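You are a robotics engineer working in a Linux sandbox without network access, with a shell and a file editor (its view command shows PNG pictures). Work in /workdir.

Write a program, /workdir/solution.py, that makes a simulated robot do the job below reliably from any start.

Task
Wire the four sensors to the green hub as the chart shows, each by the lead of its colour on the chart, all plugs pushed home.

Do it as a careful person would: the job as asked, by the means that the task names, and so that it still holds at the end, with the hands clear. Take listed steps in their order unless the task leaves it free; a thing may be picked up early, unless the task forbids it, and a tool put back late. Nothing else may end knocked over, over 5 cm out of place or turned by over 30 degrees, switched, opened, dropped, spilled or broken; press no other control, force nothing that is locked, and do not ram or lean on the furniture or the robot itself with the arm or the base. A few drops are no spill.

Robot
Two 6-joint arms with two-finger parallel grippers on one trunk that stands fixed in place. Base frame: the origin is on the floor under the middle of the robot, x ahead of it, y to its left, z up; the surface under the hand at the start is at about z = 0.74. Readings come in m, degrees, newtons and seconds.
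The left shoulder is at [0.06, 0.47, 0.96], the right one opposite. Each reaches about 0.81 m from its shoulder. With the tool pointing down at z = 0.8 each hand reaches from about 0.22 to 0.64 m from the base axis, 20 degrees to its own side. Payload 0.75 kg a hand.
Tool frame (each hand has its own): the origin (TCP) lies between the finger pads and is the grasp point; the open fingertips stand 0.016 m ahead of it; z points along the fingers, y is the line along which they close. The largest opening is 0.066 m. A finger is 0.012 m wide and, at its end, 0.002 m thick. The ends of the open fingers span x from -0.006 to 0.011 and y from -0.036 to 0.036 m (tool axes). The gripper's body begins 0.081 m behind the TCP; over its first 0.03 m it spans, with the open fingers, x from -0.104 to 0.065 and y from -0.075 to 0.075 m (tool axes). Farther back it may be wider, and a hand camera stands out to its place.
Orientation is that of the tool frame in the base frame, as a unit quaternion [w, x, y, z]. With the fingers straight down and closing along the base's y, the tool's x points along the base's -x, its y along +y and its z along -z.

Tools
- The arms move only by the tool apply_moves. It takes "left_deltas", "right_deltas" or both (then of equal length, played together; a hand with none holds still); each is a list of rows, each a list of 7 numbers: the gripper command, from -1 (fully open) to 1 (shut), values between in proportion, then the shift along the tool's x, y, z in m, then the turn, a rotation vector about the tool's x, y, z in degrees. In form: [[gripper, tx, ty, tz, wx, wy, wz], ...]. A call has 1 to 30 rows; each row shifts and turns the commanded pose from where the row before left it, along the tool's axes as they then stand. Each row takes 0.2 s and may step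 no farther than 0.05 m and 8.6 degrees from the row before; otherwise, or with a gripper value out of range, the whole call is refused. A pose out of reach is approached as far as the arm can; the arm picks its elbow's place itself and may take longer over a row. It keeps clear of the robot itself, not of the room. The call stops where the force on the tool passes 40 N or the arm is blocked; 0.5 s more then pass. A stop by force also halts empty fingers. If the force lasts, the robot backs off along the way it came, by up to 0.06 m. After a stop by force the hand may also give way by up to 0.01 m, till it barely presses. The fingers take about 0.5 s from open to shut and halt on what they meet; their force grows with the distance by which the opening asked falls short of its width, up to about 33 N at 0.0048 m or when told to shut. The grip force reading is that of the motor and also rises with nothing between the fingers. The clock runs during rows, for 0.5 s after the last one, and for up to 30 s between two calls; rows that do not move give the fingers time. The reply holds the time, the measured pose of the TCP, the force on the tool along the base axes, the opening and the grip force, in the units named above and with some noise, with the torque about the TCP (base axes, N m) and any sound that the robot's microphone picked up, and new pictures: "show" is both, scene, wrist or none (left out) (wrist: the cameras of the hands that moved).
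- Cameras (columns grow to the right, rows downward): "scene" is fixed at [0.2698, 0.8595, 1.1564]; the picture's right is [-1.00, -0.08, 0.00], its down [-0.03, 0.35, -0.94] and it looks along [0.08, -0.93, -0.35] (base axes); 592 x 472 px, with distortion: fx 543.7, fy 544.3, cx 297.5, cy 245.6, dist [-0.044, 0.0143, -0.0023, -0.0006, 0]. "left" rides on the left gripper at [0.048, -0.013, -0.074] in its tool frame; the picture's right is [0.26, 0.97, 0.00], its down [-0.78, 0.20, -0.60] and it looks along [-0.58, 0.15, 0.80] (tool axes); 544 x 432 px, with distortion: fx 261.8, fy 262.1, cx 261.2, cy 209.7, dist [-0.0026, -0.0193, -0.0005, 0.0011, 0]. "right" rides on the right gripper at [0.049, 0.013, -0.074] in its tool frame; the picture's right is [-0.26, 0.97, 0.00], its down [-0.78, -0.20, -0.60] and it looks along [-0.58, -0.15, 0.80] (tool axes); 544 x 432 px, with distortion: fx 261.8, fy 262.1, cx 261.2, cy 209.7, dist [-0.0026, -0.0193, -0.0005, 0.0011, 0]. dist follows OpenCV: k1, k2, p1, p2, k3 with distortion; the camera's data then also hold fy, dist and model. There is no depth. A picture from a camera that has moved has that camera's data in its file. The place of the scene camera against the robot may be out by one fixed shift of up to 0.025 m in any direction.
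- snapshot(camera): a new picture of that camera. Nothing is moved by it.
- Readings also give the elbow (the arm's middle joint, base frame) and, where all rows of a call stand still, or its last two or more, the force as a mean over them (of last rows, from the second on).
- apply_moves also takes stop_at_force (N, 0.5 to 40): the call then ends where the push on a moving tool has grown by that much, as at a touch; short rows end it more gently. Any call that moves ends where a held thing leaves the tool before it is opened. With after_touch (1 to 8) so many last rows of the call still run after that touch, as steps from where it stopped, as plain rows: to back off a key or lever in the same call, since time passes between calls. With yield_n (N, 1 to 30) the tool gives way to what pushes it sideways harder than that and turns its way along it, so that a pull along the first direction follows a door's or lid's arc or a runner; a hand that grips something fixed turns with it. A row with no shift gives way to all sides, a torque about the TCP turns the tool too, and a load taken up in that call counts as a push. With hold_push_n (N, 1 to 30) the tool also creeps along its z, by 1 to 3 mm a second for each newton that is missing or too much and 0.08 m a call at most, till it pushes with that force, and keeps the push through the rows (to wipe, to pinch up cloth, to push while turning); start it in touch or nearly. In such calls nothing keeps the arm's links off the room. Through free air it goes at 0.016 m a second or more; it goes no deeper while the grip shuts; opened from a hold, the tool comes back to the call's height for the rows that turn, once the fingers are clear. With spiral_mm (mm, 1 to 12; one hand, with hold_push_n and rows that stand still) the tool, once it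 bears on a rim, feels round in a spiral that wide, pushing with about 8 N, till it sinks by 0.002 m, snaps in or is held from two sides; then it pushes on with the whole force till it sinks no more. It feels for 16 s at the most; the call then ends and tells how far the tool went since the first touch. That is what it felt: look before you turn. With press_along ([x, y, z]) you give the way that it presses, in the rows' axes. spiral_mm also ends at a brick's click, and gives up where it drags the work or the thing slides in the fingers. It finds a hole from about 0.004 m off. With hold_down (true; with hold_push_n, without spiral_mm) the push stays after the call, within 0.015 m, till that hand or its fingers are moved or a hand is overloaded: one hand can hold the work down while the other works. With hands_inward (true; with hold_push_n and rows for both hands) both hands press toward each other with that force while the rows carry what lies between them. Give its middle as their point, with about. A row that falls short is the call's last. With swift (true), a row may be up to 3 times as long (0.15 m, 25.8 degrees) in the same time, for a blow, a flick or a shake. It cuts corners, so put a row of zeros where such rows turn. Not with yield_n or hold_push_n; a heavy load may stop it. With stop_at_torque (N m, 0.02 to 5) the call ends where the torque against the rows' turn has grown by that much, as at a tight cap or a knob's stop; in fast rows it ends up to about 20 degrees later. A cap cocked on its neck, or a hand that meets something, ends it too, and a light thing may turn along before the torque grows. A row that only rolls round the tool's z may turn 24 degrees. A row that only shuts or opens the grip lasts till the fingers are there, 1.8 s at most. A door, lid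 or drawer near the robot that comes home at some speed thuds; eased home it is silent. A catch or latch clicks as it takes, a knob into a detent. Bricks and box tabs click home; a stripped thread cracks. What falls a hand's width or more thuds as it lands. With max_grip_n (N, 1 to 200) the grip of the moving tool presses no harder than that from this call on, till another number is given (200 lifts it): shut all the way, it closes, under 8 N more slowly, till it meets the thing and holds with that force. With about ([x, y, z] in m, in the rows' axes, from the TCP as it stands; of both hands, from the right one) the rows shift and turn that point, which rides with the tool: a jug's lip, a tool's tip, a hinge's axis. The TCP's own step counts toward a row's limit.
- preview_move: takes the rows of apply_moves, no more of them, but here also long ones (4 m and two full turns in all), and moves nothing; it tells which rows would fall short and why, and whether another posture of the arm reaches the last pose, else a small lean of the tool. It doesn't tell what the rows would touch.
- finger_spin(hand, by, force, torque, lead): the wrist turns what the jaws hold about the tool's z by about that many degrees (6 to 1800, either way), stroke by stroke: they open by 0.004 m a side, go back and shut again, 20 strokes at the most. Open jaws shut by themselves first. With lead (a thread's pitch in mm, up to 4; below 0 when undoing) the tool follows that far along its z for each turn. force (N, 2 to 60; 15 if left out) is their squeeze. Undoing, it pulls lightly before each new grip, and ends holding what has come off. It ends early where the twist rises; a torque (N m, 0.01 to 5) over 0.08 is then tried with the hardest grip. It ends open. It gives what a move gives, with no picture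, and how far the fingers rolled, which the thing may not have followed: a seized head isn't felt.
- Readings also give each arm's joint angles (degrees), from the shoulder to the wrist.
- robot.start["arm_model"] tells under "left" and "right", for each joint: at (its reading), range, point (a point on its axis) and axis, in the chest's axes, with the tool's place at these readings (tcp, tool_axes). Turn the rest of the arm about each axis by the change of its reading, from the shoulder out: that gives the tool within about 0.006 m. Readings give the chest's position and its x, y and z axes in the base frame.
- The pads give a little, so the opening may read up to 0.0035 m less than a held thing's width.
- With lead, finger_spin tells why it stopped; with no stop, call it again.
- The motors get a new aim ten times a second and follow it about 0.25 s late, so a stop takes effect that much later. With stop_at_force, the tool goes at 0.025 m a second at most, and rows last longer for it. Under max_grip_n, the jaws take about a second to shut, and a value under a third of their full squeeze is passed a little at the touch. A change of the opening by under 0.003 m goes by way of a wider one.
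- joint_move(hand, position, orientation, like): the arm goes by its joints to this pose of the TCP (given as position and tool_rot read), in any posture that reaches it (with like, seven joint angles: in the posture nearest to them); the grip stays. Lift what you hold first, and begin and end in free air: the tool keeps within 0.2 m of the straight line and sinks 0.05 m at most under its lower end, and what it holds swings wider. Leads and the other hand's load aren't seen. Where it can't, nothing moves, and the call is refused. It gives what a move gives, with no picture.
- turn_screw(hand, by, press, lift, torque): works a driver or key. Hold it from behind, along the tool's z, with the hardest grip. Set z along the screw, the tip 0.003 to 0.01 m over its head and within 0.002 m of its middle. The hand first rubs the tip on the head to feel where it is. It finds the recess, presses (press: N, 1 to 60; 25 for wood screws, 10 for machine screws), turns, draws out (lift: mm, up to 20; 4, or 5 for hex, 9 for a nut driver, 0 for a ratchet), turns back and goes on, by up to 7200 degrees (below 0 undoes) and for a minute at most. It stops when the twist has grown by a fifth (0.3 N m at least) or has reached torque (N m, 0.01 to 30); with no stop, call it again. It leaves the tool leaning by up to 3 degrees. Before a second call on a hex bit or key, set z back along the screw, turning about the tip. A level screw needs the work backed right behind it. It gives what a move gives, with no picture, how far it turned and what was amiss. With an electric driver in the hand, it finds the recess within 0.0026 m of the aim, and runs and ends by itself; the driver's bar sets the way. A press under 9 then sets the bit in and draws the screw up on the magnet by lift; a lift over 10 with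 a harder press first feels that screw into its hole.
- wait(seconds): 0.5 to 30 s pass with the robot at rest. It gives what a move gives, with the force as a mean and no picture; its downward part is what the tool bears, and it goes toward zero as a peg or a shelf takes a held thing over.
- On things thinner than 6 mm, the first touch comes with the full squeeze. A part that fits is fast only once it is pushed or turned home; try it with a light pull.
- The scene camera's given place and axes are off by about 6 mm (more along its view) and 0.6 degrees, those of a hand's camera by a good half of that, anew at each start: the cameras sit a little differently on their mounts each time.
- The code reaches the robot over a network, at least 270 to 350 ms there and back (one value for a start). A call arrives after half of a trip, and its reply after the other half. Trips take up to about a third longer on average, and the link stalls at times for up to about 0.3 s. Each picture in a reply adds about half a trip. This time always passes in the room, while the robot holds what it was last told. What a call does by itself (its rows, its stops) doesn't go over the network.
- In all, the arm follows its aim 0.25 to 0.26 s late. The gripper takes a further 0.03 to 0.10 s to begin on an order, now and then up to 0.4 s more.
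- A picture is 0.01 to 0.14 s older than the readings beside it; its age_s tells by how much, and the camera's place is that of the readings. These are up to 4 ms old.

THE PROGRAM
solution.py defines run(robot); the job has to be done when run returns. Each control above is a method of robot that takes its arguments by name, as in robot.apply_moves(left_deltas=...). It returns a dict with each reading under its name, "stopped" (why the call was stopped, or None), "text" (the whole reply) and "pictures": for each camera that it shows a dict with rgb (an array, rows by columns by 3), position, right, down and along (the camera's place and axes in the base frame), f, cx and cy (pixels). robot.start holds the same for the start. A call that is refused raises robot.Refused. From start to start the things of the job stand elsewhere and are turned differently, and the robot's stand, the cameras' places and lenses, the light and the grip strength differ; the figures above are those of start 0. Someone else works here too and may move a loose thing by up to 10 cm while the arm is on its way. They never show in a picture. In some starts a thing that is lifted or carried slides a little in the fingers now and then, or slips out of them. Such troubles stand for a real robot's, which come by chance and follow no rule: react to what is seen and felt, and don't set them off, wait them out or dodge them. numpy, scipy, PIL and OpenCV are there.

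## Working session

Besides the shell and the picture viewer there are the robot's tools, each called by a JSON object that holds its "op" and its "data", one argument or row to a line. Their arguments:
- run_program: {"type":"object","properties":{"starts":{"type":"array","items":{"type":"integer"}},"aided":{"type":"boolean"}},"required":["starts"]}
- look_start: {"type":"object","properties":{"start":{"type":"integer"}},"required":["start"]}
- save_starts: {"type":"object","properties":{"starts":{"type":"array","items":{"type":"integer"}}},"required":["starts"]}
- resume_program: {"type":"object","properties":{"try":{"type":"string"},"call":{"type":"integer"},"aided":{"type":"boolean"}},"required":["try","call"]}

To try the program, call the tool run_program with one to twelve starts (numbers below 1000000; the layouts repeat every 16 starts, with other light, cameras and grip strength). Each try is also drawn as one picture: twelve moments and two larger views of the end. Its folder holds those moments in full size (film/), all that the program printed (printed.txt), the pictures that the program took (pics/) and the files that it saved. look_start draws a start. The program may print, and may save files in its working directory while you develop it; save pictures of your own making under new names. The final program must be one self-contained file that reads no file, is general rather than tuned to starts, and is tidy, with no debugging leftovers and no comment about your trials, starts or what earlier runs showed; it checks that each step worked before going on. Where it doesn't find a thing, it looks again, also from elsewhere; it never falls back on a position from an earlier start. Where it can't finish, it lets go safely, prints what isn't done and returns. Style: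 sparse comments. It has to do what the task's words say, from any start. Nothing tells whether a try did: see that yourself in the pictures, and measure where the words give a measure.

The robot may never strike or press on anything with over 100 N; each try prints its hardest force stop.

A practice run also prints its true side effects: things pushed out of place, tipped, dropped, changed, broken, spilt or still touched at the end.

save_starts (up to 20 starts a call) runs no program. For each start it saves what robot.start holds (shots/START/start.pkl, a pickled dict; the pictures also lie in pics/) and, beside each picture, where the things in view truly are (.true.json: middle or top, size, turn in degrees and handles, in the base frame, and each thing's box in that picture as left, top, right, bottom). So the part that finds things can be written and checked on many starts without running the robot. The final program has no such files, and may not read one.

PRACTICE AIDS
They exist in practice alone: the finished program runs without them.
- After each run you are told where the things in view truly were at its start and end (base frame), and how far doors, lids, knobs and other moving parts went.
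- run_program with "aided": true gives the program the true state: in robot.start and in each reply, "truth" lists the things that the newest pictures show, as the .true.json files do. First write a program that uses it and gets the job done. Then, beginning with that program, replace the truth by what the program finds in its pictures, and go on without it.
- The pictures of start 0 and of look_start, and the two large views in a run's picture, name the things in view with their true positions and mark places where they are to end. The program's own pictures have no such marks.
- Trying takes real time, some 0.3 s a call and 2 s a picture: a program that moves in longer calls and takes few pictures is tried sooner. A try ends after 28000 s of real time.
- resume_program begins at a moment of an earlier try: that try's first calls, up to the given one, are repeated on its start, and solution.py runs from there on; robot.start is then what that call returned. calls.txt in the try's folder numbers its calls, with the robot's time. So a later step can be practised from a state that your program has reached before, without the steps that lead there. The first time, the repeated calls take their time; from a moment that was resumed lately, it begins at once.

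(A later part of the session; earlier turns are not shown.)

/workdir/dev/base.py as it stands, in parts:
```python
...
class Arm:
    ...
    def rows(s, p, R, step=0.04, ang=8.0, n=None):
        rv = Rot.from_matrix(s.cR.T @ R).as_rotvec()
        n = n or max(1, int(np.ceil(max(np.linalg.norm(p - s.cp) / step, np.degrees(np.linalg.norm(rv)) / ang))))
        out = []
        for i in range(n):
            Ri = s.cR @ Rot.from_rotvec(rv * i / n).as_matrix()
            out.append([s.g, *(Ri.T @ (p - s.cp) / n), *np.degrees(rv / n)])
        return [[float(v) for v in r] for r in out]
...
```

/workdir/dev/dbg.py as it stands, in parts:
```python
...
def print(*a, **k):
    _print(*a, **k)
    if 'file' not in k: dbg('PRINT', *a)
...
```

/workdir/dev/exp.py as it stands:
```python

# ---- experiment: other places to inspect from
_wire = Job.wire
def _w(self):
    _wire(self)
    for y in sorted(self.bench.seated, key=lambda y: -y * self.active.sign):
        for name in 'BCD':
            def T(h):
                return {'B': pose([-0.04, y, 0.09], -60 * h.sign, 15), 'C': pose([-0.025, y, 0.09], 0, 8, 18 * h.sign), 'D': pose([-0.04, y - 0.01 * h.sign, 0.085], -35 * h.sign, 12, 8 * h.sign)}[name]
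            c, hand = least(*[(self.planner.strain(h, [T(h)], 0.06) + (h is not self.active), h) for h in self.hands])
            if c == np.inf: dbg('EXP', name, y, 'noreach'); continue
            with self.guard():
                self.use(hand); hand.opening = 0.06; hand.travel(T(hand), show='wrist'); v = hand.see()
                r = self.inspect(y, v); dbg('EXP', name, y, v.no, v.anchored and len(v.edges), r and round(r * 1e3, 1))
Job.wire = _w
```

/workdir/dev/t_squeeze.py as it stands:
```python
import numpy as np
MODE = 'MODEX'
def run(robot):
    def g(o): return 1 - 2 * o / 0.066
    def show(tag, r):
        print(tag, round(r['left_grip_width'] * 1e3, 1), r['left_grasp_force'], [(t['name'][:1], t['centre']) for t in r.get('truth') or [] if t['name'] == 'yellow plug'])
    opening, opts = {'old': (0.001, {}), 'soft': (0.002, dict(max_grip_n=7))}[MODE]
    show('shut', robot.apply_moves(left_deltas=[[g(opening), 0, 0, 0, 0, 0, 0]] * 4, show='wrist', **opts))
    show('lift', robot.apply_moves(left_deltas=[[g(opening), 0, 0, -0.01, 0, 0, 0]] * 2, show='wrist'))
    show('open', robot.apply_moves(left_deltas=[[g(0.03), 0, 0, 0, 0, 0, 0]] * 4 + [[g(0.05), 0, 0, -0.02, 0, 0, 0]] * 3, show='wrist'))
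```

{"op": "run_program", "data": {
  "starts": [124,125,126,127,128,129,130,131]
}}

```text
start 124: the program ran to its end; ended at 1090 s after 360 calls; force stops 0; side effects: none; picture: runs/032_start124/film.png
truly, at the start (base frame, m): pink lead middle [0.271, 0.283, 0.743]; pink plug middle [0.294, 0.148, 0.747], turned -160.0 degrees; pink plug middle [0.339, 0.165, 0.747], turned -160.0 degrees; teal lead middle [0.359, -0.193, 0.744]; teal plug middle [0.403, -0.063, 0.748], turned -25.0 degrees; teal plug middle [0.443, -0.086, 0.747], turned -29.0 degrees; yellow lead middle [0.462, 0.186, 0.743]; yellow plug middle [0.387, 0.074, 0.748], turned -26.0 degrees; yellow plug middle [0.43, 0.052, 0.748], turned -27.0 degrees; black lead middle [0.309, -0.205, 0.744]; black plug middle [0.278, -0.07, 0.748], turned -178.0 degrees; black plug middle [0.322, -0.072, 0.748], turned -176.0 degrees
truly, at the end (base frame, m): pink lead middle [0.386, 0.127, 0.763]; pink plug middle [0.504, 0.011, 0.782], turned -39.0 degrees; pink plug middle [0.504, 0.245, 0.782], turned -105.0 degrees; teal lead middle [0.387, 0.011, 0.768]; teal plug middle [0.504, 0.144, 0.782], turned 91.0 degrees; teal plug middle [0.504, -0.074, 0.782], turned -88.0 degrees; yellow lead middle [0.391, -0.03, 0.766]; yellow plug middle [0.504, 0.053, 0.782], turned 91.0 degrees; black lead middle [0.385, -0.146, 0.761]; black plug middle [0.503, -0.031, 0.783], turned 100.0 degrees; trial cell middle [0.399, -0.554, 0.756], turned -90.0 degrees; trial cell middle [0.399, -0.596, 0.756], turned -90.0 degrees; sliding gripper head middle [0.555, -0.568, 0.828], slid to 0.0 (shut 0.0, open 0.149); round lot divider middle [0.399, -0.638, 0.756], turned -90.0 degrees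; trial cell middle [0.399, -0.68, 0.756], turned -90.0 degrees; grooved cell tray middle [0.399, -0.68, 0.744], turned -90.0 degrees
truly, parts that move: sliding gripper head slides from 0 (shut) to 149 (open) mm: 0 at the start, 0 to 0 on the way, 0 at the end; brown mailer right inner wall turns from 90 (shut) to 0 (open) degrees: -0 at the start, -0 to -0 on the way, -0 at the end; brown mailer right front ear turns from 90 (shut) to 0 (open) degrees: -0 at the start, -0 to -0 on the way, -0 at the end; brown mailer right outer wall turns from 90 (shut) to 0 (open) degrees: -0 at the start, -0 to -0 on the way, -0 at the end
the left hand was stopped: stopped in row 7 (left hand): the held thing left the tool; the commanded pose is now the measured one
the fingers did not close on the yellow plug alone
the fingers did not close on the black plug alone
the fingers do not hold the black cable alone
All eight plugs are home.

start 125: the program ran to its end; ended at 1140 s after 355 calls; force stops 6, the hardest at 40 N; side effects: none; picture: runs/032_start125/film.png
truly, at the start (base frame, m): pink lead middle [0.267, 0.176, 0.742]; pink plug middle [0.291, 0.042, 0.747], turned -159.0 degrees; pink plug middle [0.336, 0.059, 0.747], turned -159.0 degrees; teal lead middle [0.382, -0.235, 0.743]; teal plug middle [0.4, -0.099, 0.748], turned 162.0 degrees; teal plug middle [0.445, -0.114, 0.748], turned -17.0 degrees; yellow lead middle [0.484, 0.207, 0.743]; yellow plug middle [0.427, 0.1, 0.748], turned -38.0 degrees; yellow plug middle [0.465, 0.07, 0.748], turned -37.0 degrees; black lead middle [0.381, -0.165, 0.747]; black plug middle [0.3, -0.06, 0.748], turned -145.0 degrees; black plug middle [0.34, -0.033, 0.748], turned -145.0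 degrees
truly, at the end (base frame, m): pink lead middle [0.494, 0.083, 0.807]; pink plug middle [0.504, 0.012, 0.782], turned 83.0 degrees; pink plug middle [0.468, 0.113, 0.748], turned 41.0 degrees; teal lead middle [0.383, 0.033, 0.761]; teal plug middle [0.504, 0.145, 0.782], turned -88.0 degrees; teal plug middle [0.504, -0.073, 0.782], turned 92.0 degrees; yellow lead middle [0.387, -0.062, 0.77]; yellow plug middle [0.504, -0.165, 0.782], turned -86.0 degrees; yellow plug middle [0.504, 0.053, 0.783], turned 80.0 degrees; black lead middle [0.395, -0.155, 0.78]; black plug middle [0.504, -0.031, 0.783], turned 14.0 degrees; black plug middle [0.504, -0.265, 0.782], turned 98.0 degrees; trial cell middle [0.399, -0.554, 0.756], turned -90.0 degrees; trial cell middle [0.399, -0.596, 0.756], turned -90.0 degrees; sliding gripper head middle [0.555, -0.568, 0.828], slid to 0.0 (shut 0.0, open 0.149); round lot divider middle [0.399, -0.638, 0.756], turned -90.0 degrees
truly, parts that move: sliding gripper head slides from 0 (shut) to 149 (open) mm: 0 at the start, 0 to 0 on the way, 0 at the end; brown mailer right inner wall turns from 90 (shut) to 0 (open) degrees: -0 at the start, -0 to -0 on the way, -0 at the end; brown mailer right front ear turns from 90 (shut) to 0 (open) degrees: -0 at the start, -0 to -0 on the way, -0 at the end
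the teal plug is no longer where it was seen
the teal plug is no longer where it was seen
the left hand was stopped: stopped in row 19 (left hand): the force on the tool passed its limit at 40 N (the readings are from after the stop); the commanded pose is now the measured one
the left hand was stopped: stopped in row 7 (left hand): the force on the tool passed its limit at 40 N (the readings are from after the stop); the commanded pose is now the measured one
the left hand was stopped: stopped in row 9 (left hand): the force on the tool passed its limit at 40 N (the readings are from after the stop); the commanded pose is now the measured one
the left hand was stopped: stopped in row 7 (left hand): the force on the tool passed its limit at 40 N (the readings are from after the stop); the commanded pose is now the measured one
the left hand was stopped: stopped in row 8 (left hand): the force on the tool passed its limit at 40 N (the readings are from after the stop); the commanded pose is now the measured one
the left hand was stopped: stopped in row 8 (left hand): the force on the tool passed its limit at 40 N (the readings are from after the stop); the commanded pose is now the measured one
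All eight plugs are home.

start 126: the program ran to its end; ended at 1038 s after 338 calls; force stops 0; side effects: none; picture: runs/032_start126/film.png
truly, at the start (base frame, m): pink lead middle [0.297, 0.186, 0.743]; pink plug middle [0.276, 0.051, 0.748], turned -179.0 degrees; pink plug middle [0.324, 0.052, 0.748], turned 3.0 degrees; teal lead middle [0.462, -0.186, 0.743]; teal plug middle [0.396, -0.07, 0.748], turned -157.0 degrees; teal plug middle [0.44, -0.051, 0.748], turned 25.0 degrees; yellow lead middle [0.42, 0.273, 0.743]; yellow plug middle [0.431, 0.137, 0.748], turned 21.0 degrees; yellow plug middle [0.477, 0.149, 0.748], turned 15.0 degrees; black lead middle [0.369, -0.287, 0.743]; black plug middle [0.289, -0.177, 0.748], turned -155.0 degrees; black plug middle [0.332, -0.156, 0.748], turned -155.0 degrees; address label middle [0.572, 0.54, 0.815], turned -90.0 degrees
truly, at the end (base frame, m): pink lead middle [0.385, 0.12, 0.76]; pink plug middle [0.504, 0.011, 0.782], turned 98.0 degrees; pink plug middle [0.504, 0.245, 0.782], turned 117.0 degrees; teal lead middle [0.382, 0.036, 0.761]; teal plug middle [0.504, 0.146, 0.782], turned 88.0 degrees; teal plug middle [0.504, -0.073, 0.782], turned 89.0 degrees; yellow lead middle [0.386, -0.044, 0.763]; yellow plug middle [0.504, -0.165, 0.782], turned -90.0 degrees; yellow plug middle [0.504, 0.053, 0.783], turned 86.0 degrees; black lead middle [0.385, -0.147, 0.763]; black plug middle [0.504, -0.031, 0.783], turned 105.0 degrees; black plug middle [0.504, -0.265, 0.783], turned 107.0 degrees; trial cell middle [0.399, -0.554, 0.756], turned -90.0 degrees; trial cell middle [0.399, -0.596, 0.756], turned -90.0 degrees; address label middle [0.572, 0.54,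 0.815], turned -90.0 degrees; sliding gripper head middle [0.555, -0.568, 0.828], slid to 0.0 (shut 0.0, open 0.149)
truly, parts that move: sliding gripper head slides from 0 (shut) to 149 (open) mm: 0 at the start, 0 to 0 on the way, 0 at the end; brown mailer right inner wall turns from 90 (shut) to 0 (open) degrees: -0 at the start, -0 to -0 on the way, -0 at the end; brown mailer right front ear turns from 90 (shut) to 0 (open) degrees: -0 at the start, -0 to -0 on the way, -0 at the end
the yellow cable is not where it was seen
the black plug is no longer where it was seen
the fingers do not hold the yellow cable alone
All eight plugs are home.

start 127: the program ran to its end; ended at 1999 s after 622 calls; force stops 0; side effects: none; picture: runs/032_start127/film.png
truly, at the start (base frame, m): pink lead middle [0.346, 0.176, 0.745]; pink plug middle [0.308, 0.045, 0.748], turned 167.0 degrees; pink plug middle [0.331, 0.046, 0.747], turned 164.0 degrees; teal lead middle [0.474, -0.175, 0.743]; teal plug middle [0.408, -0.062, 0.748], turned -149.0 degrees; teal plug middle [0.449, -0.038, 0.748], turned 31.0 degrees; yellow lead middle [0.377, 0.181, 0.744]; yellow plug middle [0.443, 0.061, 0.748], turned -141.0 degrees; yellow plug middle [0.455, 0.076, 0.748], turned 25.0 degrees; black lead middle [0.279, -0.218, 0.743]; black plug middle [0.298, -0.083, 0.748], turned -18.0 degrees; black plug middle [0.344, -0.097, 0.748], turned -15.0 degrees
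truly, at the end (base frame, m): pink lead middle [0.385, 0.13, 0.765]; pink plug middle [0.504, 0.012, 0.782], turned 88.0 degrees; pink plug middle [0.504, 0.245, 0.782], turned -92.0 degrees; teal lead middle [0.411, 0.001, 0.773]; teal plug middle [0.504, 0.145, 0.782], turned -91.0 degrees; teal plug middle [0.504, -0.073, 0.782], turned 86.0 degrees; yellow lead middle [0.419, -0.052, 0.781]; yellow plug middle [0.504, 0.054, 0.782], turned 87.0 degrees; yellow plug middle [0.504, -0.164, 0.782], turned 96.0 degrees; black lead middle [0.386, -0.153, 0.761]; black plug middle [0.504, -0.031, 0.782], turned 94.0 degrees; black plug middle [0.504, -0.265, 0.782], turned 92.0 degrees; trial cell middle [0.399, -0.554, 0.756], turned -90.0 degrees; trial cell middle [0.399, -0.596, 0.756], turned -90.0 degrees; sliding gripper head middle [0.555, -0.568, 0.828], slid to 0.0 (shut 0.0, open 0.149); round lot divider middle [0.399, -0.638, 0.756], turned -90.0 degrees
truly, parts that move: sliding gripper head slides from 0 (shut) to 149 (open) mm: 0 at the start, 0 to 0 on the way, 0 at the end; brown mailer right inner wall turns from 90 (shut) to 0 (open) degrees: -0 at the start, -0 to -0 on the way, -0 at the end; brown mailer right outer wall turns from 90 (shut) to 0 (open) degrees: -0 at the start, -0 to -0 on the way, -0 at the end; brown mailer right front ear turns from 90 (shut) to 0 (open) degrees: -0 at the start, -0 to -0 on the way, -0 at the end
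the yellow plug is no longer where it was seen
the fingers do not hold the yellow cable alone
the fingers do not hold the yellow cable alone
the fingers do not hold the yellow cable alone
the pink plug is no longer where it was seen
a cable lies across the pink plug
the fingers did not close on the pink plug alone
a cable lies across the pink plug
the pink plug does not sit well in the fingers
All eight plugs are home.

start 128: the program ran to its end; ended at 1376 s after 443 calls; force stops 1, the hardest at 40 N; side effects: none; picture: runs/032_start128/film.png
truly, at the start (base frame, m): pink lead middle [0.291, 0.34, 0.743]; pink plug middle [0.3, 0.204, 0.748], turned -167.0 degrees; pink plug middle [0.346, 0.216, 0.748], turned 26.0 degrees; teal lead middle [0.475, -0.114, 0.743]; teal plug middle [0.409, -0.006, 0.748], turned -143.0 degrees; teal plug middle [0.447, 0.023, 0.748], turned 38.0 degrees; yellow lead middle [0.375, 0.243, 0.743]; yellow plug middle [0.384, 0.107, 0.748], turned 16.0 degrees; yellow plug middle [0.43, 0.118, 0.748], turned 15.0 degrees; black lead middle [0.263, -0.176, 0.742]; black plug middle [0.305, -0.046, 0.747], turned -28.0 degrees; black plug middle [0.347, -0.069, 0.747], turned -28.0 degrees; address label middle [0.572, 0.64, 0.815], turned -90.0 degrees; label feeder middle [0.62, 0.64, 0.777], turned -90.0 degrees
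truly, at the end (base frame, m): pink lead middle [0.385, 0.228, 0.762]; pink plug middle [0.504, 0.111, 0.783], turned -19.0 degrees; pink plug middle [0.504, 0.345, 0.782], turned -90.0 degrees; teal lead middle [0.404, 0.132, 0.764]; teal plug middle [0.504, 0.027, 0.783], turned -106.0 degrees; teal plug middle [0.504, 0.245, 0.781], turned 81.0 degrees; yellow lead middle [0.394, 0.041, 0.775]; yellow plug middle [0.504, 0.153, 0.782], turned -91.0 degrees; yellow plug middle [0.504, -0.065, 0.782], turned -89.0 degrees; black lead middle [0.385, -0.048, 0.764]; black plug middle [0.504, 0.069, 0.782], turned -93.0 degrees; black plug middle [0.504, -0.165, 0.782], turned -94.0 degrees; trial cell middle [0.399, -0.454, 0.756], turned -90.0 degrees; trial cell middle [0.399, -0.496, 0.756], turned -90.0 degrees; round lot divider middle [0.399, -0.538, 0.756], turned -90.0 degrees; sliding gripper head middle [0.555, -0.468, 0.828], slid to 0.0 (shut 0.0, open 0.149)
truly, parts that move: sliding gripper head slides from 0 (shut) to 149 (open) mm: 0 at the start, 0 to 0 on the way, 0 at the end
the yellow plug cannot reach its socket as it is held
the teal plug is no longer where it was seen
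a cable lies across the yellow plug
the fingers do not hold the yellow cable alone
the left hand was stopped: stopped in row 7 (left hand): the force on the tool passed its limit at 40 N (the readings are from after the stop); the commanded pose is now the measured one
the teal plug is not in its socket
the pink plug is no longer where it was seen
All eight plugs are home.

start 129: the program ran to its end; ended at 939 s after 302 calls; force stops 0; side effects: none; picture: runs/032_start129/film.png
truly, at the start (base frame, m): pink lead middle [0.302, 0.199, 0.743]; pink plug middle [0.303, 0.062, 0.748], turned -170.0 degrees; pink plug middle [0.35, 0.071, 0.748], turned 13.0 degrees; teal lead middle [0.463, -0.201, 0.743]; teal plug middle [0.396, -0.083, 0.748], turned -159.0 degrees; teal plug middle [0.44, -0.066, 0.748], turned 22.0 degrees; yellow lead middle [0.401, 0.147, 0.743]; yellow plug middle [0.408, 0.011, 0.748], turned 20.0 degrees; yellow plug middle [0.455, 0.022, 0.748], turned 14.0 degrees; black lead middle [0.288, -0.264, 0.743]; black plug middle [0.295, -0.128, 0.748], turned 166.0 degrees; black plug middle [0.342, -0.139, 0.748], turned 165.0 degrees
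truly, at the end (base frame, m): pink lead middle [0.386, 0.082, 0.762]; pink plug middle [0.504, -0.038, 0.782], turned -94.0 degrees; pink plug middle [0.504, 0.195, 0.782], turned 167.0 degrees; teal lead middle [0.383, -0.016, 0.76]; teal plug middle [0.504, 0.095, 0.782], turned -94.0 degrees; teal plug middle [0.504, -0.123, 0.782], turned 90.0 degrees; yellow lead middle [0.401, -0.119, 0.77]; yellow plug middle [0.504, -0.215, 0.782], turned 88.0 degrees; yellow plug middle [0.504, 0.003, 0.782], turned 89.0 degrees; black lead middle [0.386, -0.193, 0.761]; black plug middle [0.504, -0.081, 0.782], turned -96.0 degrees; black plug middle [0.504, -0.315, 0.782], turned -113.0 degrees; trial cell middle [0.399, -0.604, 0.756], turned -90.0 degrees; address label middle [0.572, 0.49, 0.815], turned -90.0 degrees; trial cell middle [0.399, -0.646, 0.756], turned -90.0 degrees; sliding gripper head middle [0.555, -0.618, 0.828], slid to 0.0 (shut 0.0, open 0.149)
truly, parts that move: sliding gripper head slides from 0 (shut) to 149 (open) mm: 0 at the start, 0 to 0 on the way, 0 at the end; brown mailer right inner wall turns from 90 (shut) to 0 (open) degrees: -0 at the start, -0 to -0 on the way, -0 at the end; brown mailer right front ear turns from 90 (shut) to 0 (open) degrees: -0 at the start, -0 to -0 on the way, -0 at the end; brown mailer right outer wall turns from 90 (shut) to 0 (open) degrees: -0 at the start, -0 to -0 on the way, -0 at the end; brown mailer right wall top turns from 90 (shut) to 0 (open) degrees: -0 at the start, -0 to -0 on the way, -0 at the end
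the yellow plug is no longer where it was seen
the yellow plug is no longer where it was seen
All eight plugs are home.

start 130: the program ran to its end; ended at 1228 s after 386 calls; force stops 0; side effects: none; picture: runs/032_start130/film.png
truly, at the start (base frame, m): pink lead middle [0.356, 0.376, 0.743]; pink plug middle [0.318, 0.245, 0.748], turned 173.0 degrees; pink plug middle [0.366, 0.24, 0.748], turned 11.0 degrees; teal lead middle [0.426, -0.122, 0.743]; teal plug middle [0.42, 0.015, 0.748], turned 170.0 degrees; teal plug middle [0.468, 0.006, 0.748], turned -9.0 degrees; yellow lead middle [0.406, 0.265, 0.743]; yellow plug middle [0.406, 0.125, 0.748], turned 26.0 degrees; yellow plug middle [0.45, 0.146, 0.748], turned 26.0 degrees; black lead middle [0.337, -0.115, 0.743]; black plug middle [0.293, 0.013, 0.748], turned -170.0 degrees; black plug middle [0.34, 0.023, 0.748], turned 11.0 degrees
truly, at the end (base frame, m): pink lead middle [0.385, 0.227, 0.762]; pink plug middle [0.504, 0.111, 0.782], turned -90.0 degrees; pink plug middle [0.504, 0.345, 0.782], turned 87.0 degrees; teal lead middle [0.389, 0.12, 0.762]; teal plug middle [0.504, 0.246, 0.783], turned 97.0 degrees; teal plug middle [0.504, 0.028, 0.781], turned 64.0 degrees; yellow lead middle [0.391, 0.061, 0.761]; yellow plug middle [0.504, -0.065, 0.781], turned -92.0 degrees; yellow plug middle [0.504, 0.153, 0.782], turned 75.0 degrees; black lead middle [0.385, -0.048, 0.763]; black plug middle [0.504, 0.069, 0.783], turned 116.0 degrees; black plug middle [0.504, -0.165, 0.782], turned 111.0 degrees; trial cell middle [0.399, -0.454, 0.756], turned -90.0 degrees; trial cell middle [0.399, -0.496, 0.756], turned -90.0 degrees; round lot divider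 middle [0.399, -0.538, 0.756], turned -90.0 degrees; sliding gripper head middle [0.555, -0.468, 0.828], slid to 0.0 (shut 0.0, open 0.149)
truly, parts that move: sliding gripper head slides from 0 (shut) to 149 (open) mm: 0 at the start, 0 to 0 on the way, 0 at the end; brown mailer right inner wall turns from 90 (shut) to 0 (open) degrees: -0 at the start, -0 to -0 on the way, -0 at the end
the yellow plug is no longer where it was seen
the black plug is no longer where it was seen
All eight plugs are home.

start 131: the program ran to its end; ended at 962 s after 334 calls; force stops 0; side effects: none; picture: runs/032_start131/film.png
truly, at the start (base frame, m): pink lead middle [0.296, 0.275, 0.743]; pink plug middle [0.268, 0.141, 0.748], turned 178.0 degrees; pink plug middle [0.317, 0.14, 0.748], turned 1.0 degrees; teal lead middle [0.361, -0.243, 0.743]; teal plug middle [0.34, -0.108, 0.748], turned 178.0 degrees; teal plug middle [0.388, -0.109, 0.748], turned 0.0 degrees; yellow lead middle [0.382, 0.14, 0.746]; yellow plug middle [0.325, 0.028, 0.748], turned -25.0 degrees; yellow plug middle [0.366, 0.002, 0.748], turned -29.0 degrees; black lead middle [0.28, -0.153, 0.743]; black plug middle [0.215, -0.033, 0.748], turned -162.0 degrees; black plug middle [0.261, -0.018, 0.748], turned -163.0 degrees; sliding gripper head middle [0.455, -0.618, 0.828], slid to 0.0 (shut 0.0, open 0.149); wiring chart middle [0.693, -0.045, 0.873], turned -81.0 degrees; trial cell middle [0.299, -0.604, 0.756], turned -90.0 degrees; trial cell middle [0.299, -0.646, 0.756], turned -90.0 degrees
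truly, at the end (base frame, m): pink lead middle [0.285, 0.077, 0.763]; pink plug middle [0.404, -0.039, 0.782], turned -54.0 degrees; pink plug middle [0.404, 0.195, 0.782], turned 136.0 degrees; teal lead middle [0.286, -0.036, 0.764]; teal plug middle [0.404, 0.094, 0.781], turned 88.0 degrees; teal plug middle [0.404, -0.123, 0.782], turned 91.0 degrees; yellow lead middle [0.289, -0.083, 0.764]; yellow plug middle [0.404, -0.214, 0.783], turned 86.0 degrees; yellow plug middle [0.404, 0.003, 0.782], turned 90.0 degrees; black lead middle [0.285, -0.198, 0.762]; black plug middle [0.404, -0.081, 0.783], turned -94.0 degrees; black plug middle [0.404, -0.315, 0.782], turned -96.0 degrees; address label middle [0.472, 0.49, 0.815], turned -90.0 degrees; label feeder middle [0.52, 0.49, 0.777], turned -90.0 degrees; trial cell middle [0.299, -0.604, 0.756], turned -90.0 degrees; sliding gripper head middle [0.455, -0.618, 0.828], slid to 0.0 (shut 0.0, open 0.149)
truly, parts that move: sliding gripper head slides from 0 (shut) to 149 (open) mm: 0 at the start, 0 to 0 on the way, 0 at the end; brown mailer right inner wall turns from 90 (shut) to 0 (open) degrees: -0 at the start, -0 to -0 on the way, -0 at the end; brown mailer right outer wall turns from 90 (shut) to 0 (open) degrees: -0 at the start, -0 to -0 on the way, -0 at the end; brown mailer right wall top turns from 90 (shut) to 0 (open) degrees: -0 at the start, -0 to -0 on the way, -0 at the end
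the black plug is no longer where it was seen
All eight plugs are home.
```

View /workdir/runs/032_start125/film.png

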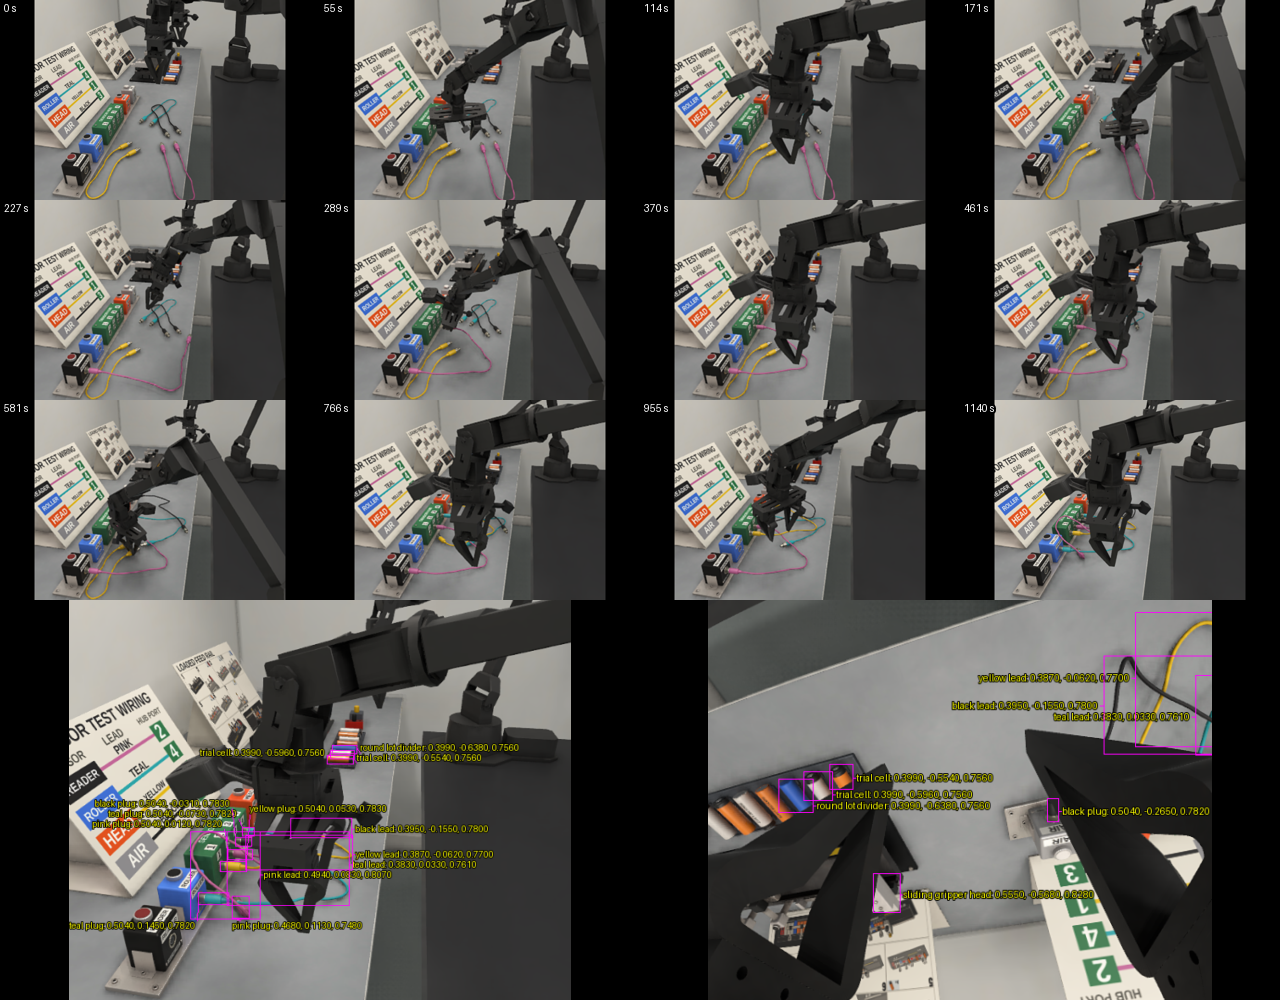

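```bash
cd /workdir && ls runs/032_start125/pics | grep png | tail -45 | tr '\n' ' '; echo; tail -40 runs/032_start125/calls.txt | tr '\n' ';'; echo; ls runs/032_start124/pics | grep png | tail -16 | tr '\n' ' '; cat dev/montage.py
```

```text
265_left.png 268_right.png 272_right.png 277_right.png 278_right.png 280_right.png 283_right.png 287_right.png 297_right.png 300_left.png 301_left.png 302_left.png 306_left.png 311_left.png 312_left.png 314_left.png 317_left.png 321_left.png 330_left.png 334_right.png 337_left.png 340_left.png 345_left.png 346_left.png 349_left.png 352_left.png 356_left.png 365_left.png 366_left.png 367_left.png 368_left.png 369_left.png 382_left.png 383_left.png 384_left.png 385_left.png 386_left.png 387_left.png 388_left.png 389_left.png 390_left.png 393_right.png 394_right.png 396_right.png 397_right.png 
316 1021.9 s apply_moves;317 1022.9 s apply_moves;318 1024.0 s apply_moves;319 1025.2 s apply_moves;320 1027.1 s apply_moves;321 1029.1 s apply_moves;322 1033.5 s apply_moves;323 1037.0 s apply_moves;324 1041.1 s apply_moves;325 1044.9 s apply_moves;326 1050.4 s apply_moves;327 1053.2 s apply_moves;328 1055.0 s apply_moves;329 1056.9 s apply_moves;330 1058.7 s apply_moves;331 1059.8 s apply_moves;332 1060.8 s apply_moves;333 1061.9 s apply_moves;334 1063.0 s apply_moves;335 1064.0 s apply_moves;336 1065.8 s apply_moves;337 1068.1 s apply_moves;338 1072.7 s apply_moves;339 1075.5 s apply_moves;340 1078.4 s apply_moves;341 1081.2 s apply_moves;342 1083.5 s apply_moves;343 1086.1 s apply_moves;344 1088.7 s apply_moves;345 1091.4 s apply_moves;346 1094.5 s apply_moves;347 1102.5 s apply_moves;348 1109.0 s apply_moves;349 1113.5 s apply_moves;350 1117.8 s apply_moves;351 1121.4 s apply_moves;352 1125.1 s apply_moves;353 1132.8 s apply_moves;354 1138.2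 s apply_moves;355 1140.1 s apply_moves;
356_right.png 361_right.png 362_right.png 364_right.png 367_right.png 371_right.png 380_right.png 381_right.png 382_right.png 383_right.png 384_right.png 396_right.png 400_left.png 401_left.png 402_left.png 403_left.png import sys, cv2, numpy as np
def montage(files, cols, out, scale=1.0, labels=None):
    ims=[cv2.imread(f) if isinstance(f,str) else f for f in files]
    ims=[cv2.resize(i,None,fx=scale,fy=scale,interpolation=cv2.INTER_CUBIC if scale>1 else cv2.INTER_AREA) if scale!=1 else i.copy() for i in ims]
    h=max(i.shape[0] for i in ims); w=max(i.shape[1] for i in ims)
    rows=(len(ims)+cols-1)//cols
    M=np.zeros((rows*h,cols*w,3),np.uint8)
    for k,i in enumerate(ims):
        lab=labels[k] if labels else (files[k][-32:] if isinstance(files[k],str) else str(k))
        cv2.putText(i,lab,(3,14),0,0.45,(0,0,0),3);cv2.putText(i,lab,(3,14),0,0.45,(0,255,255),1)
        M[(k//cols)*h:(k//cols)*h+i.shape[0],(k%cols)*w:(k%cols)*w+i.shape[1]]=i
    cv2.imwrite(out,M)
if __name__=='__main__':
    montage(sys.argv[4:],int(sys.argv[2]),sys.argv[1],float(sys.argv[3]))
```

```bash
cd /workdir && p=runs/032_start125/pics && python3 dev/montage.py out/a.png 4 0.62 $p/365_left.png $p/366_left.png $p/367_left.png $p/368_left.png $p/369_left.png $p/382_left.png $p/383_left.png $p/384_left.png $p/385_left.png $p/386_left.png $p/387_left.png $p/388_left.png $p/389_left.png $p/390_left.png $p/393_right.png $p/394_right.png && ls runs/032_start125/film && cat $p/390_left.json
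```

```text
00_0s.png
01_55s.png
02_114s.png
03_171s.png
04_227s.png
05_289s.png
06_370s.png
07_461s.png
08_581s.png
09_766s.png
10_955s.png
11_1140s.png
{"position": [0.4433, 0.0591, 0.8964], "right": [0.7091, 0.6941, -0.1244], "down": [0.4924, -0.3611, 0.792], "along": [0.5047, -0.6228, -0.5978], "f": 261.8, "cx": 261.2, "cy": 209.7, "fy": 262.1, "dist": [-0.0026, -0.0193, -0.0005, 0.0011, 0], "model": "radial", "age_s": 0.034}
```

View /workdir/out/a.png

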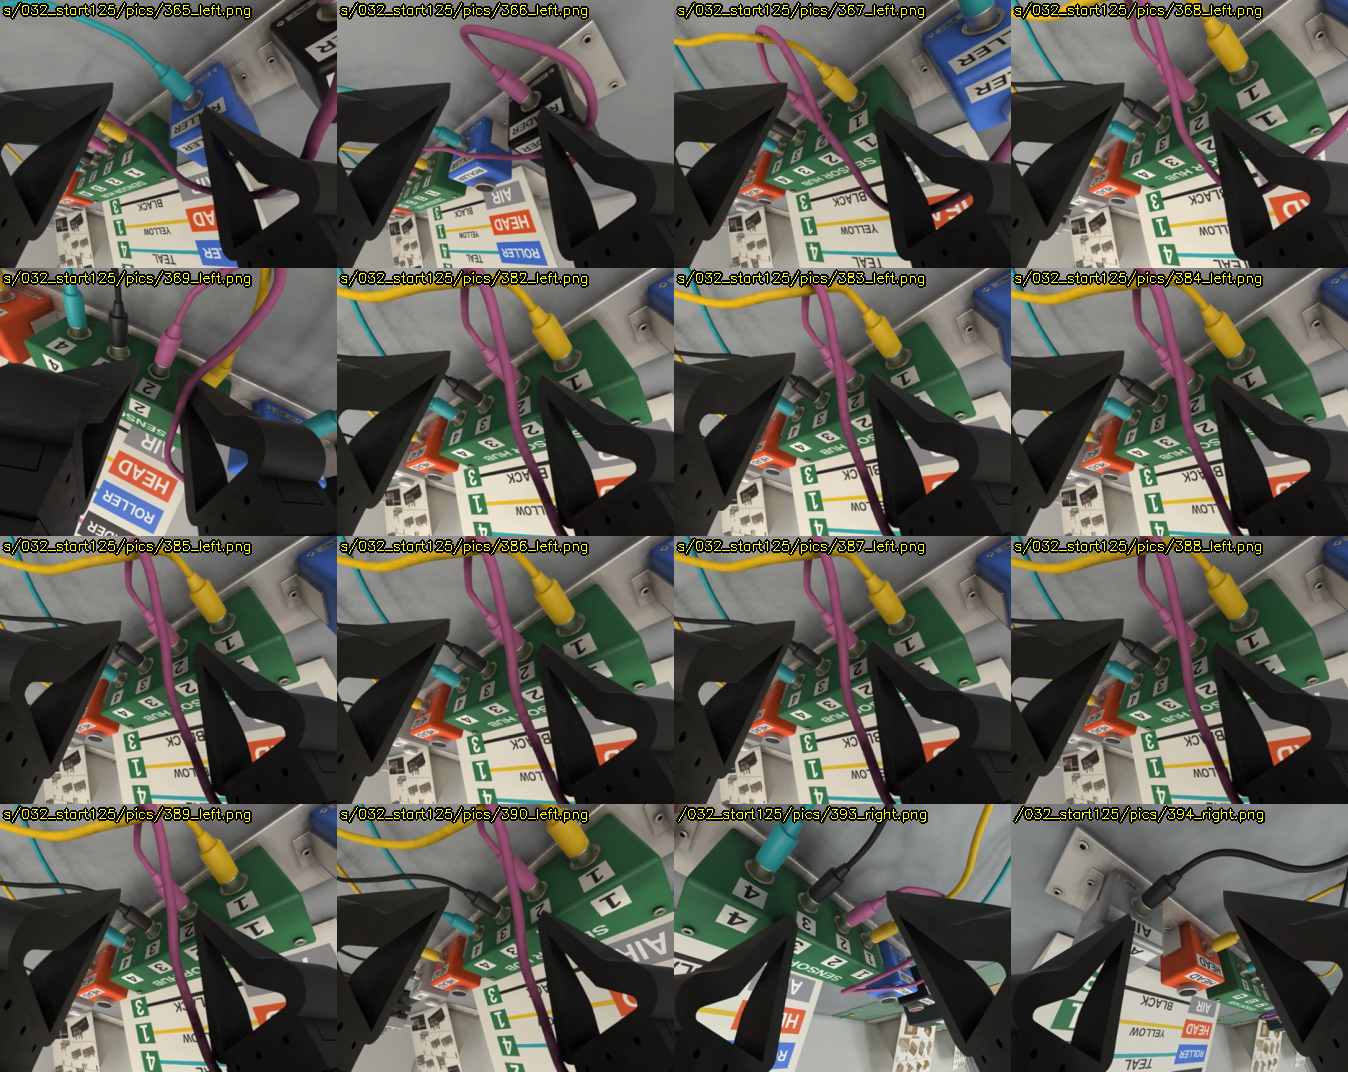

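```bash
cd /workdir && p=runs/032_start125/pics && python3 dev/montage.py out/a.png 4 0.62 $p/300_left.png $p/301_left.png $p/302_left.png $p/306_left.png $p/311_left.png $p/312_left.png $p/314_left.png $p/330_left.png $p/337_left.png $p/340_left.png $p/345_left.png $p/346_left.png $p/349_left.png $p/352_left.png $p/356_left.png $p/365_left.png
```

```text
(no output)
```

View /workdir/out/a.png

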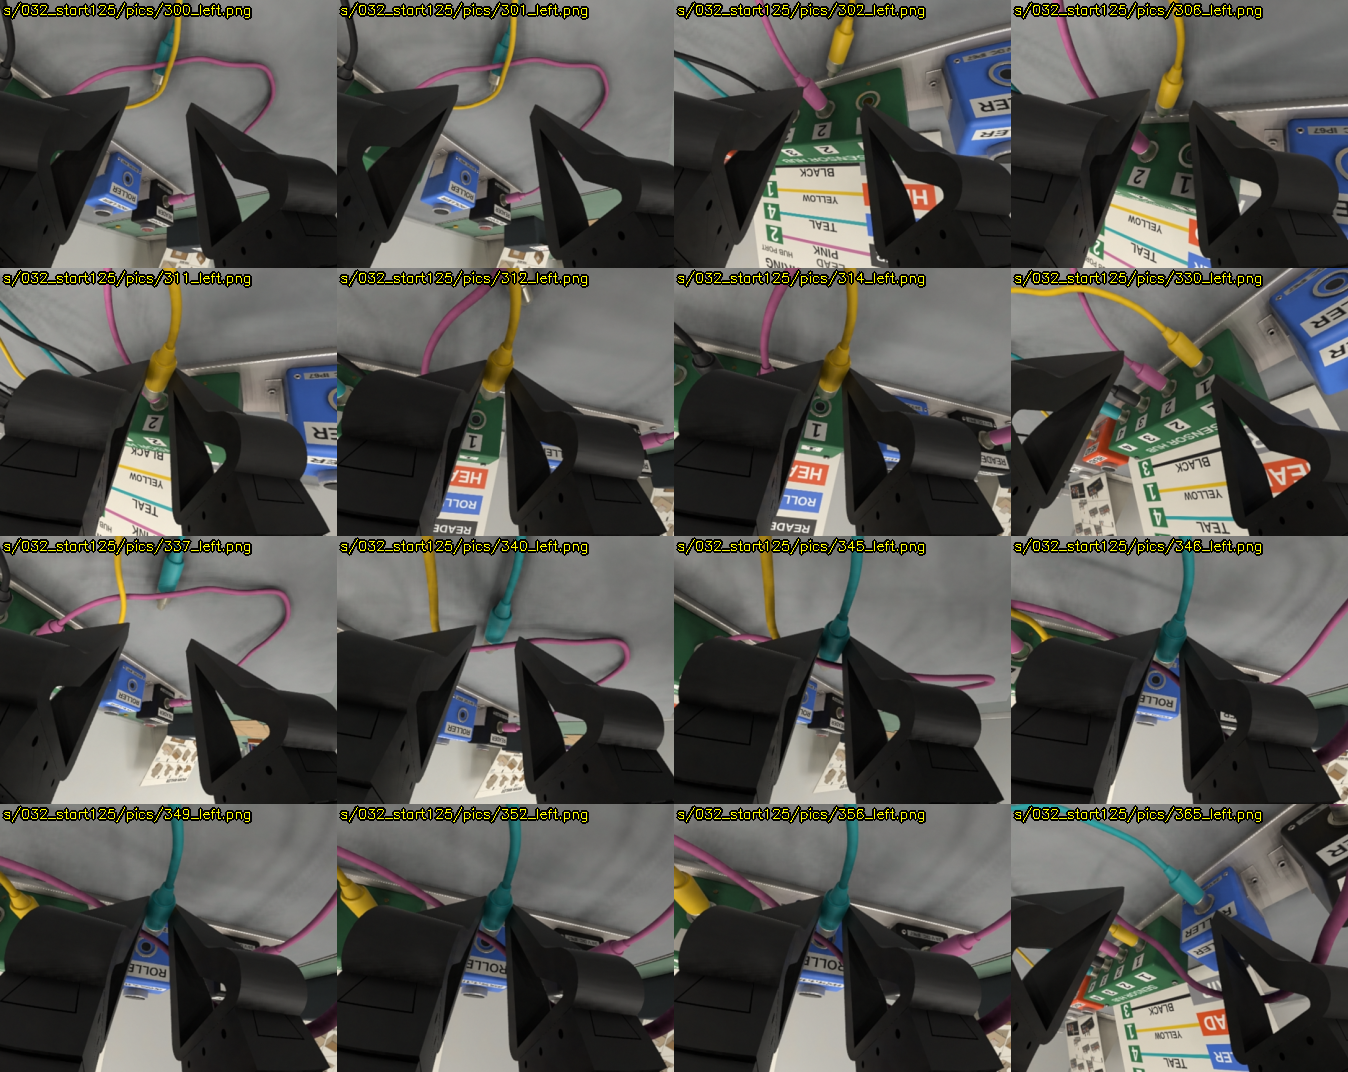

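```bash
cd /workdir && sed -n 284,326p runs/032_start125/calls.txt | awk '{printf "%s:%s ", $1,$2}'; echo; wc -l dev/exp.py dev/half.py dev/replay.py dev/t_squeeze.py; cat dev/half.py | head -40; cat dev/show2.py
```

```text
284:936.4 285:937.4 286:938.7 287:940.5 288:942.6 289:946.9 290:954.5 291:960.0 292:964.0 293:973.0 294:977.3 295:981.4 296:985.4 297:987.7 298:989.5 299:991.9 300:993.8 301:996.8 302:998.9 303:1001.1 304:1005.1 305:1007.6 306:1009.4 307:1010.9 308:1012.0 309:1013.2 310:1014.8 311:1015.9 312:1016.9 313:1018.2 314:1019.7 315:1020.8 316:1021.9 317:1022.9 318:1024.0 319:1025.2 320:1027.1 321:1029.1 322:1033.5 323:1037.0 324:1041.1 325:1044.9 326:1050.4 
  15 dev/exp.py
  18 dev/half.py
  47 dev/replay.py
  10 dev/t_squeeze.py
  90 total

# ---- fault injection: the first push into each of these sockets stops half way
_HALF = {0.255, -0.155, 0.021, -0.063, -0.021}
_push = Job.push
def _half(self, hand, colour, y, T, stations=()):
    if y not in _HALF or not stations: return _push(self, hand, colour, y, T, stations)
    _HALF.discard(y); press = hand.press
    class Stop(Exception): pass
    def p(T, F, pt, **k):
        r = press(T, F, pt, **k)
        if (apply(hand.tool() @ hand.held, TIP*EX) - pt)[0] > 0.0035: raise Stop
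        return r
    hand.press = p
    try: return _push(self, hand, colour, y, T, stations)
    except Stop:
        press(hand.tool(), 0 * EX, np.array([0, y, SOCKET_Z]), hold=0); dbg('PRINT (half)'); return True
    finally: del hand.press
Job.push = _half
"""show2.py RUN:view,view RUN:view ..."""
exec(open('/workdir/dev/show.py').read().split("if __name__")[0])
ims=[];names=[]
for a in sys.argv[1:]:
    run,ks=a.split(':'); V,C=load(run)
    for k in ks.split(','):
        r=V[int(k)]; v=mkview(r); im=cv2.imdecode(r['pic']['rgb'],1)[:,:,::-1].copy()
        if 'fit' in r:
            for part in (BODY,RELIEF,((TIP, 0.0026), (TIP - 0.0012, 0.0037), (SHOULDER, 0.0037))): dots(im,v.project(apply(r['fit'][1],outline(v,r['fit'][1],part)[0])),(0,255,0),r=0)
        ims.append(im); names.append(k)
montage(ims,min(3,len(ims)),'/workdir/out/a.png',0.9 if len(ims)>3 else 1,names)
```

```bash
cd /workdir && p=runs/032_start124/pics && python3 dev/montage.py out/a.png 4 0.62 $p/380_right.png $p/381_right.png $p/382_right.png $p/383_right.png $p/384_right.png $p/396_right.png $p/400_left.png runs/032_start124/film/11_*.png
```

```text
(no output)
```

View /workdir/out/a.png

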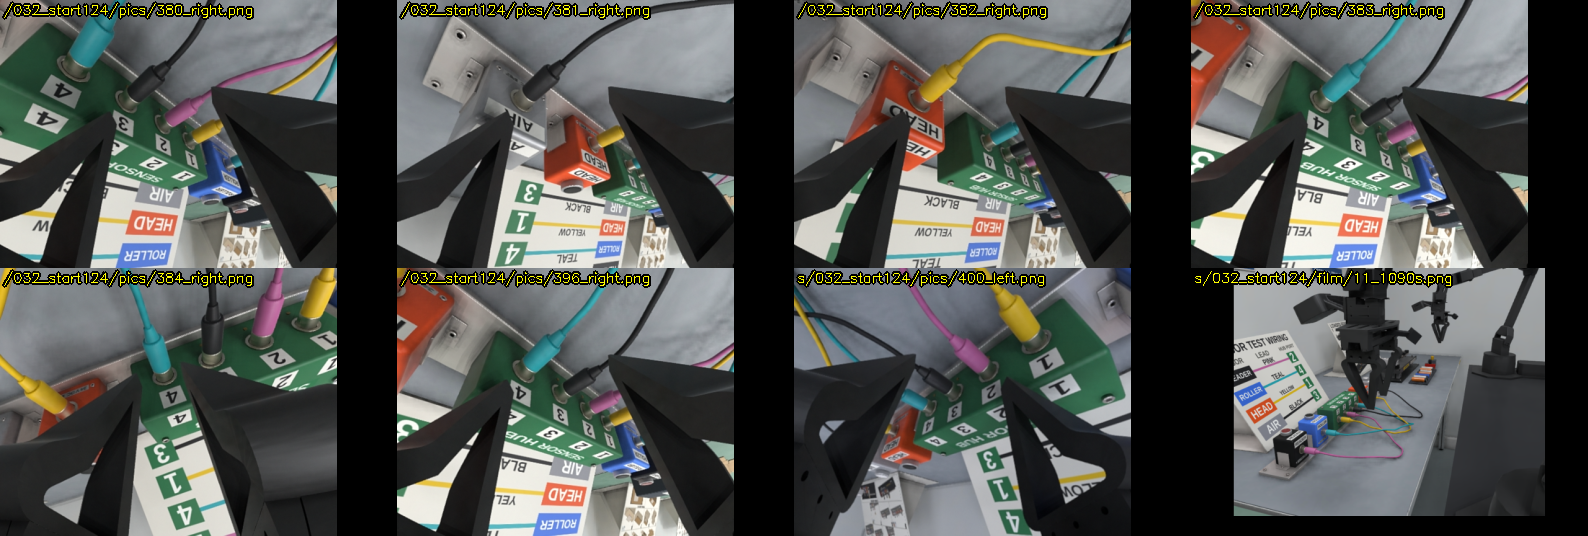

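```bash
cd /workdir && cat > dev/x_common.py <<'E'
import numpy as np, cv2
from scipy.spatial.transform import Rotation as Rot
def R_of(r, s='left'):
    w,x,y,z = r[s+'_tool_rot']; return Rot.from_quat([x,y,z,w]).as_matrix()
class X:
    def __init__(s, robot):
        s.robot, s.r, s.n = robot, robot.start, 0
        s.g = 1 - 2*s.r['left_grip_width']/0.066
    def move(s, d=(0,0,0), w=(0,0,0), g=None, n=6, tag=''):
        if g is not None: s.g = g
        R = R_of(s.r); rows=[]
        for i in range(n):
            rv = np.radians(np.array(w,float))/n
            rows.append([float(np.clip(s.g,-1,1)), *map(float,R.T@np.array(d)/n), *map(float,np.degrees(R.T@rv))])
            R = Rot.from_rotvec(rv).as_matrix()@R
        s.r = s.robot.apply_moves(left_deltas=rows+[[rows[0][0],0,0,0,0,0,0]], show='both')
        print(s.n, tag, np.round(s.r['left_position'],3), 'F', s.r['left_wrist_force'], s.r.get('heard'), (s.r['stopped'] or '')[:60])
        for c,p in s.r['pictures'].items():
            cv2.imwrite(f'x{s.n}_{c}.png', np.asarray(p['rgb'],np.uint8)[:,:,::-1])
        s.n += 1
E
cat dev/x_common.py - > solution.py <<'E'
def run(robot):
    x = X(robot)
    x.move(n=1, tag='still')
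    x.move(d=(-0.04,0,0), tag='back')
    x.move(d=(-0.04,0,0), tag='back')
    x.move(d=(0,0,0.05), tag='up')
    x.move(d=(0,0,0.05), tag='up')
    x.move(d=(0,0,0.05), tag='up')
E
```

```text
(no output)
```

{"op": "resume_program", "data": {
  "try": "032_start125",
  "call": 322
}}

```text
start 125: the program ran to its end; ended at 1039 s after 6 calls; force stops 1, the hardest at 40 N; side effects: none; picture: runs/033_start125/film.png
truly, at the start (base frame, m): pink lead middle [0.267, 0.176, 0.742]; pink plug middle [0.291, 0.042, 0.747], turned -159.0 degrees; pink plug middle [0.336, 0.059, 0.747], turned -159.0 degrees; teal lead middle [0.382, -0.235, 0.743]; teal plug middle [0.4, -0.099, 0.748], turned 162.0 degrees; teal plug middle [0.445, -0.114, 0.748], turned -17.0 degrees; yellow lead middle [0.484, 0.207, 0.743]; yellow plug middle [0.427, 0.1, 0.748], turned -38.0 degrees; yellow plug middle [0.465, 0.07, 0.748], turned -37.0 degrees; black lead middle [0.381, -0.165, 0.747]; black plug middle [0.3, -0.06, 0.748], turned -145.0 degrees; black plug middle [0.34, -0.033, 0.748], turned -145.0 degrees
truly, at the end (base frame, m): pink lead middle [0.336, 0.174, 0.753]; pink plug middle [0.332, -0.017, 0.748], turned -173.0 degrees; pink plug middle [0.504, 0.245, 0.782], turned -86.0 degrees; teal lead middle [0.369, -0.128, 0.753]; teal plug middle [0.369, 0.01, 0.748], turned -16.0 degrees; teal plug middle [0.504, -0.073, 0.782], turned 171.0 degrees; yellow lead middle [0.379, -0.075, 0.755]; yellow plug middle [0.504, -0.164, 0.782], turned 176.0 degrees; yellow plug middle [0.491, 0.06, 0.749], turned 130.0 degrees; black lead middle [0.336, -0.26, 0.755]; black plug middle [0.323, -0.1, 0.748], turned -4.0 degrees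; black plug middle [0.504, -0.265, 0.783], turned 106.0 degrees; trial cell middle [0.399, -0.554, 0.756], turned -90.0 degrees; trial cell middle [0.399, -0.596, 0.756], turned -90.0 degrees; round lot divider middle [0.399, -0.638, 0.756], turned -90.0 degrees; sliding gripper head middle [0.555, -0.568, 0.828], slid to 0.0 (shut 0.0, open 0.149)
truly, parts that move: sliding gripper head slides from 0 (shut) to 149 (open) mm: 0 at the start, 0 to 0 on the way, 0 at the end; brown mailer right inner wall turns from 90 (shut) to 0 (open) degrees: -0 at the start, -0 to -0 on the way, -0 at the end; brown mailer right wall top turns from 90 (shut) to 0 (open) degrees: -0 at the start, -0 to -0 on the way, -0 at the end; brown mailer right front ear turns from 90 (shut) to 0 (open) degrees: -0 at the start, -0 to -0 on the way, -0 at the end
0 still [0.49  0.142 0.84 ] F [-13.7, 8.7, 0.5] None 
1 back [0.451 0.145 0.826] F [15.2, -10.0, -4.0] None 
2 back [0.41  0.144 0.826] F [13.0, -10.0, -5.0] None 
3 up [0.407 0.147 0.872] F [-0.3, 0.8, -8.4] None 
4 up [0.407 0.147 0.922] F [-2.3, 2.0, -8.0] None 
5 up [0.407 0.147 0.972] F [-0.1, 1.4, -10.0] None
```

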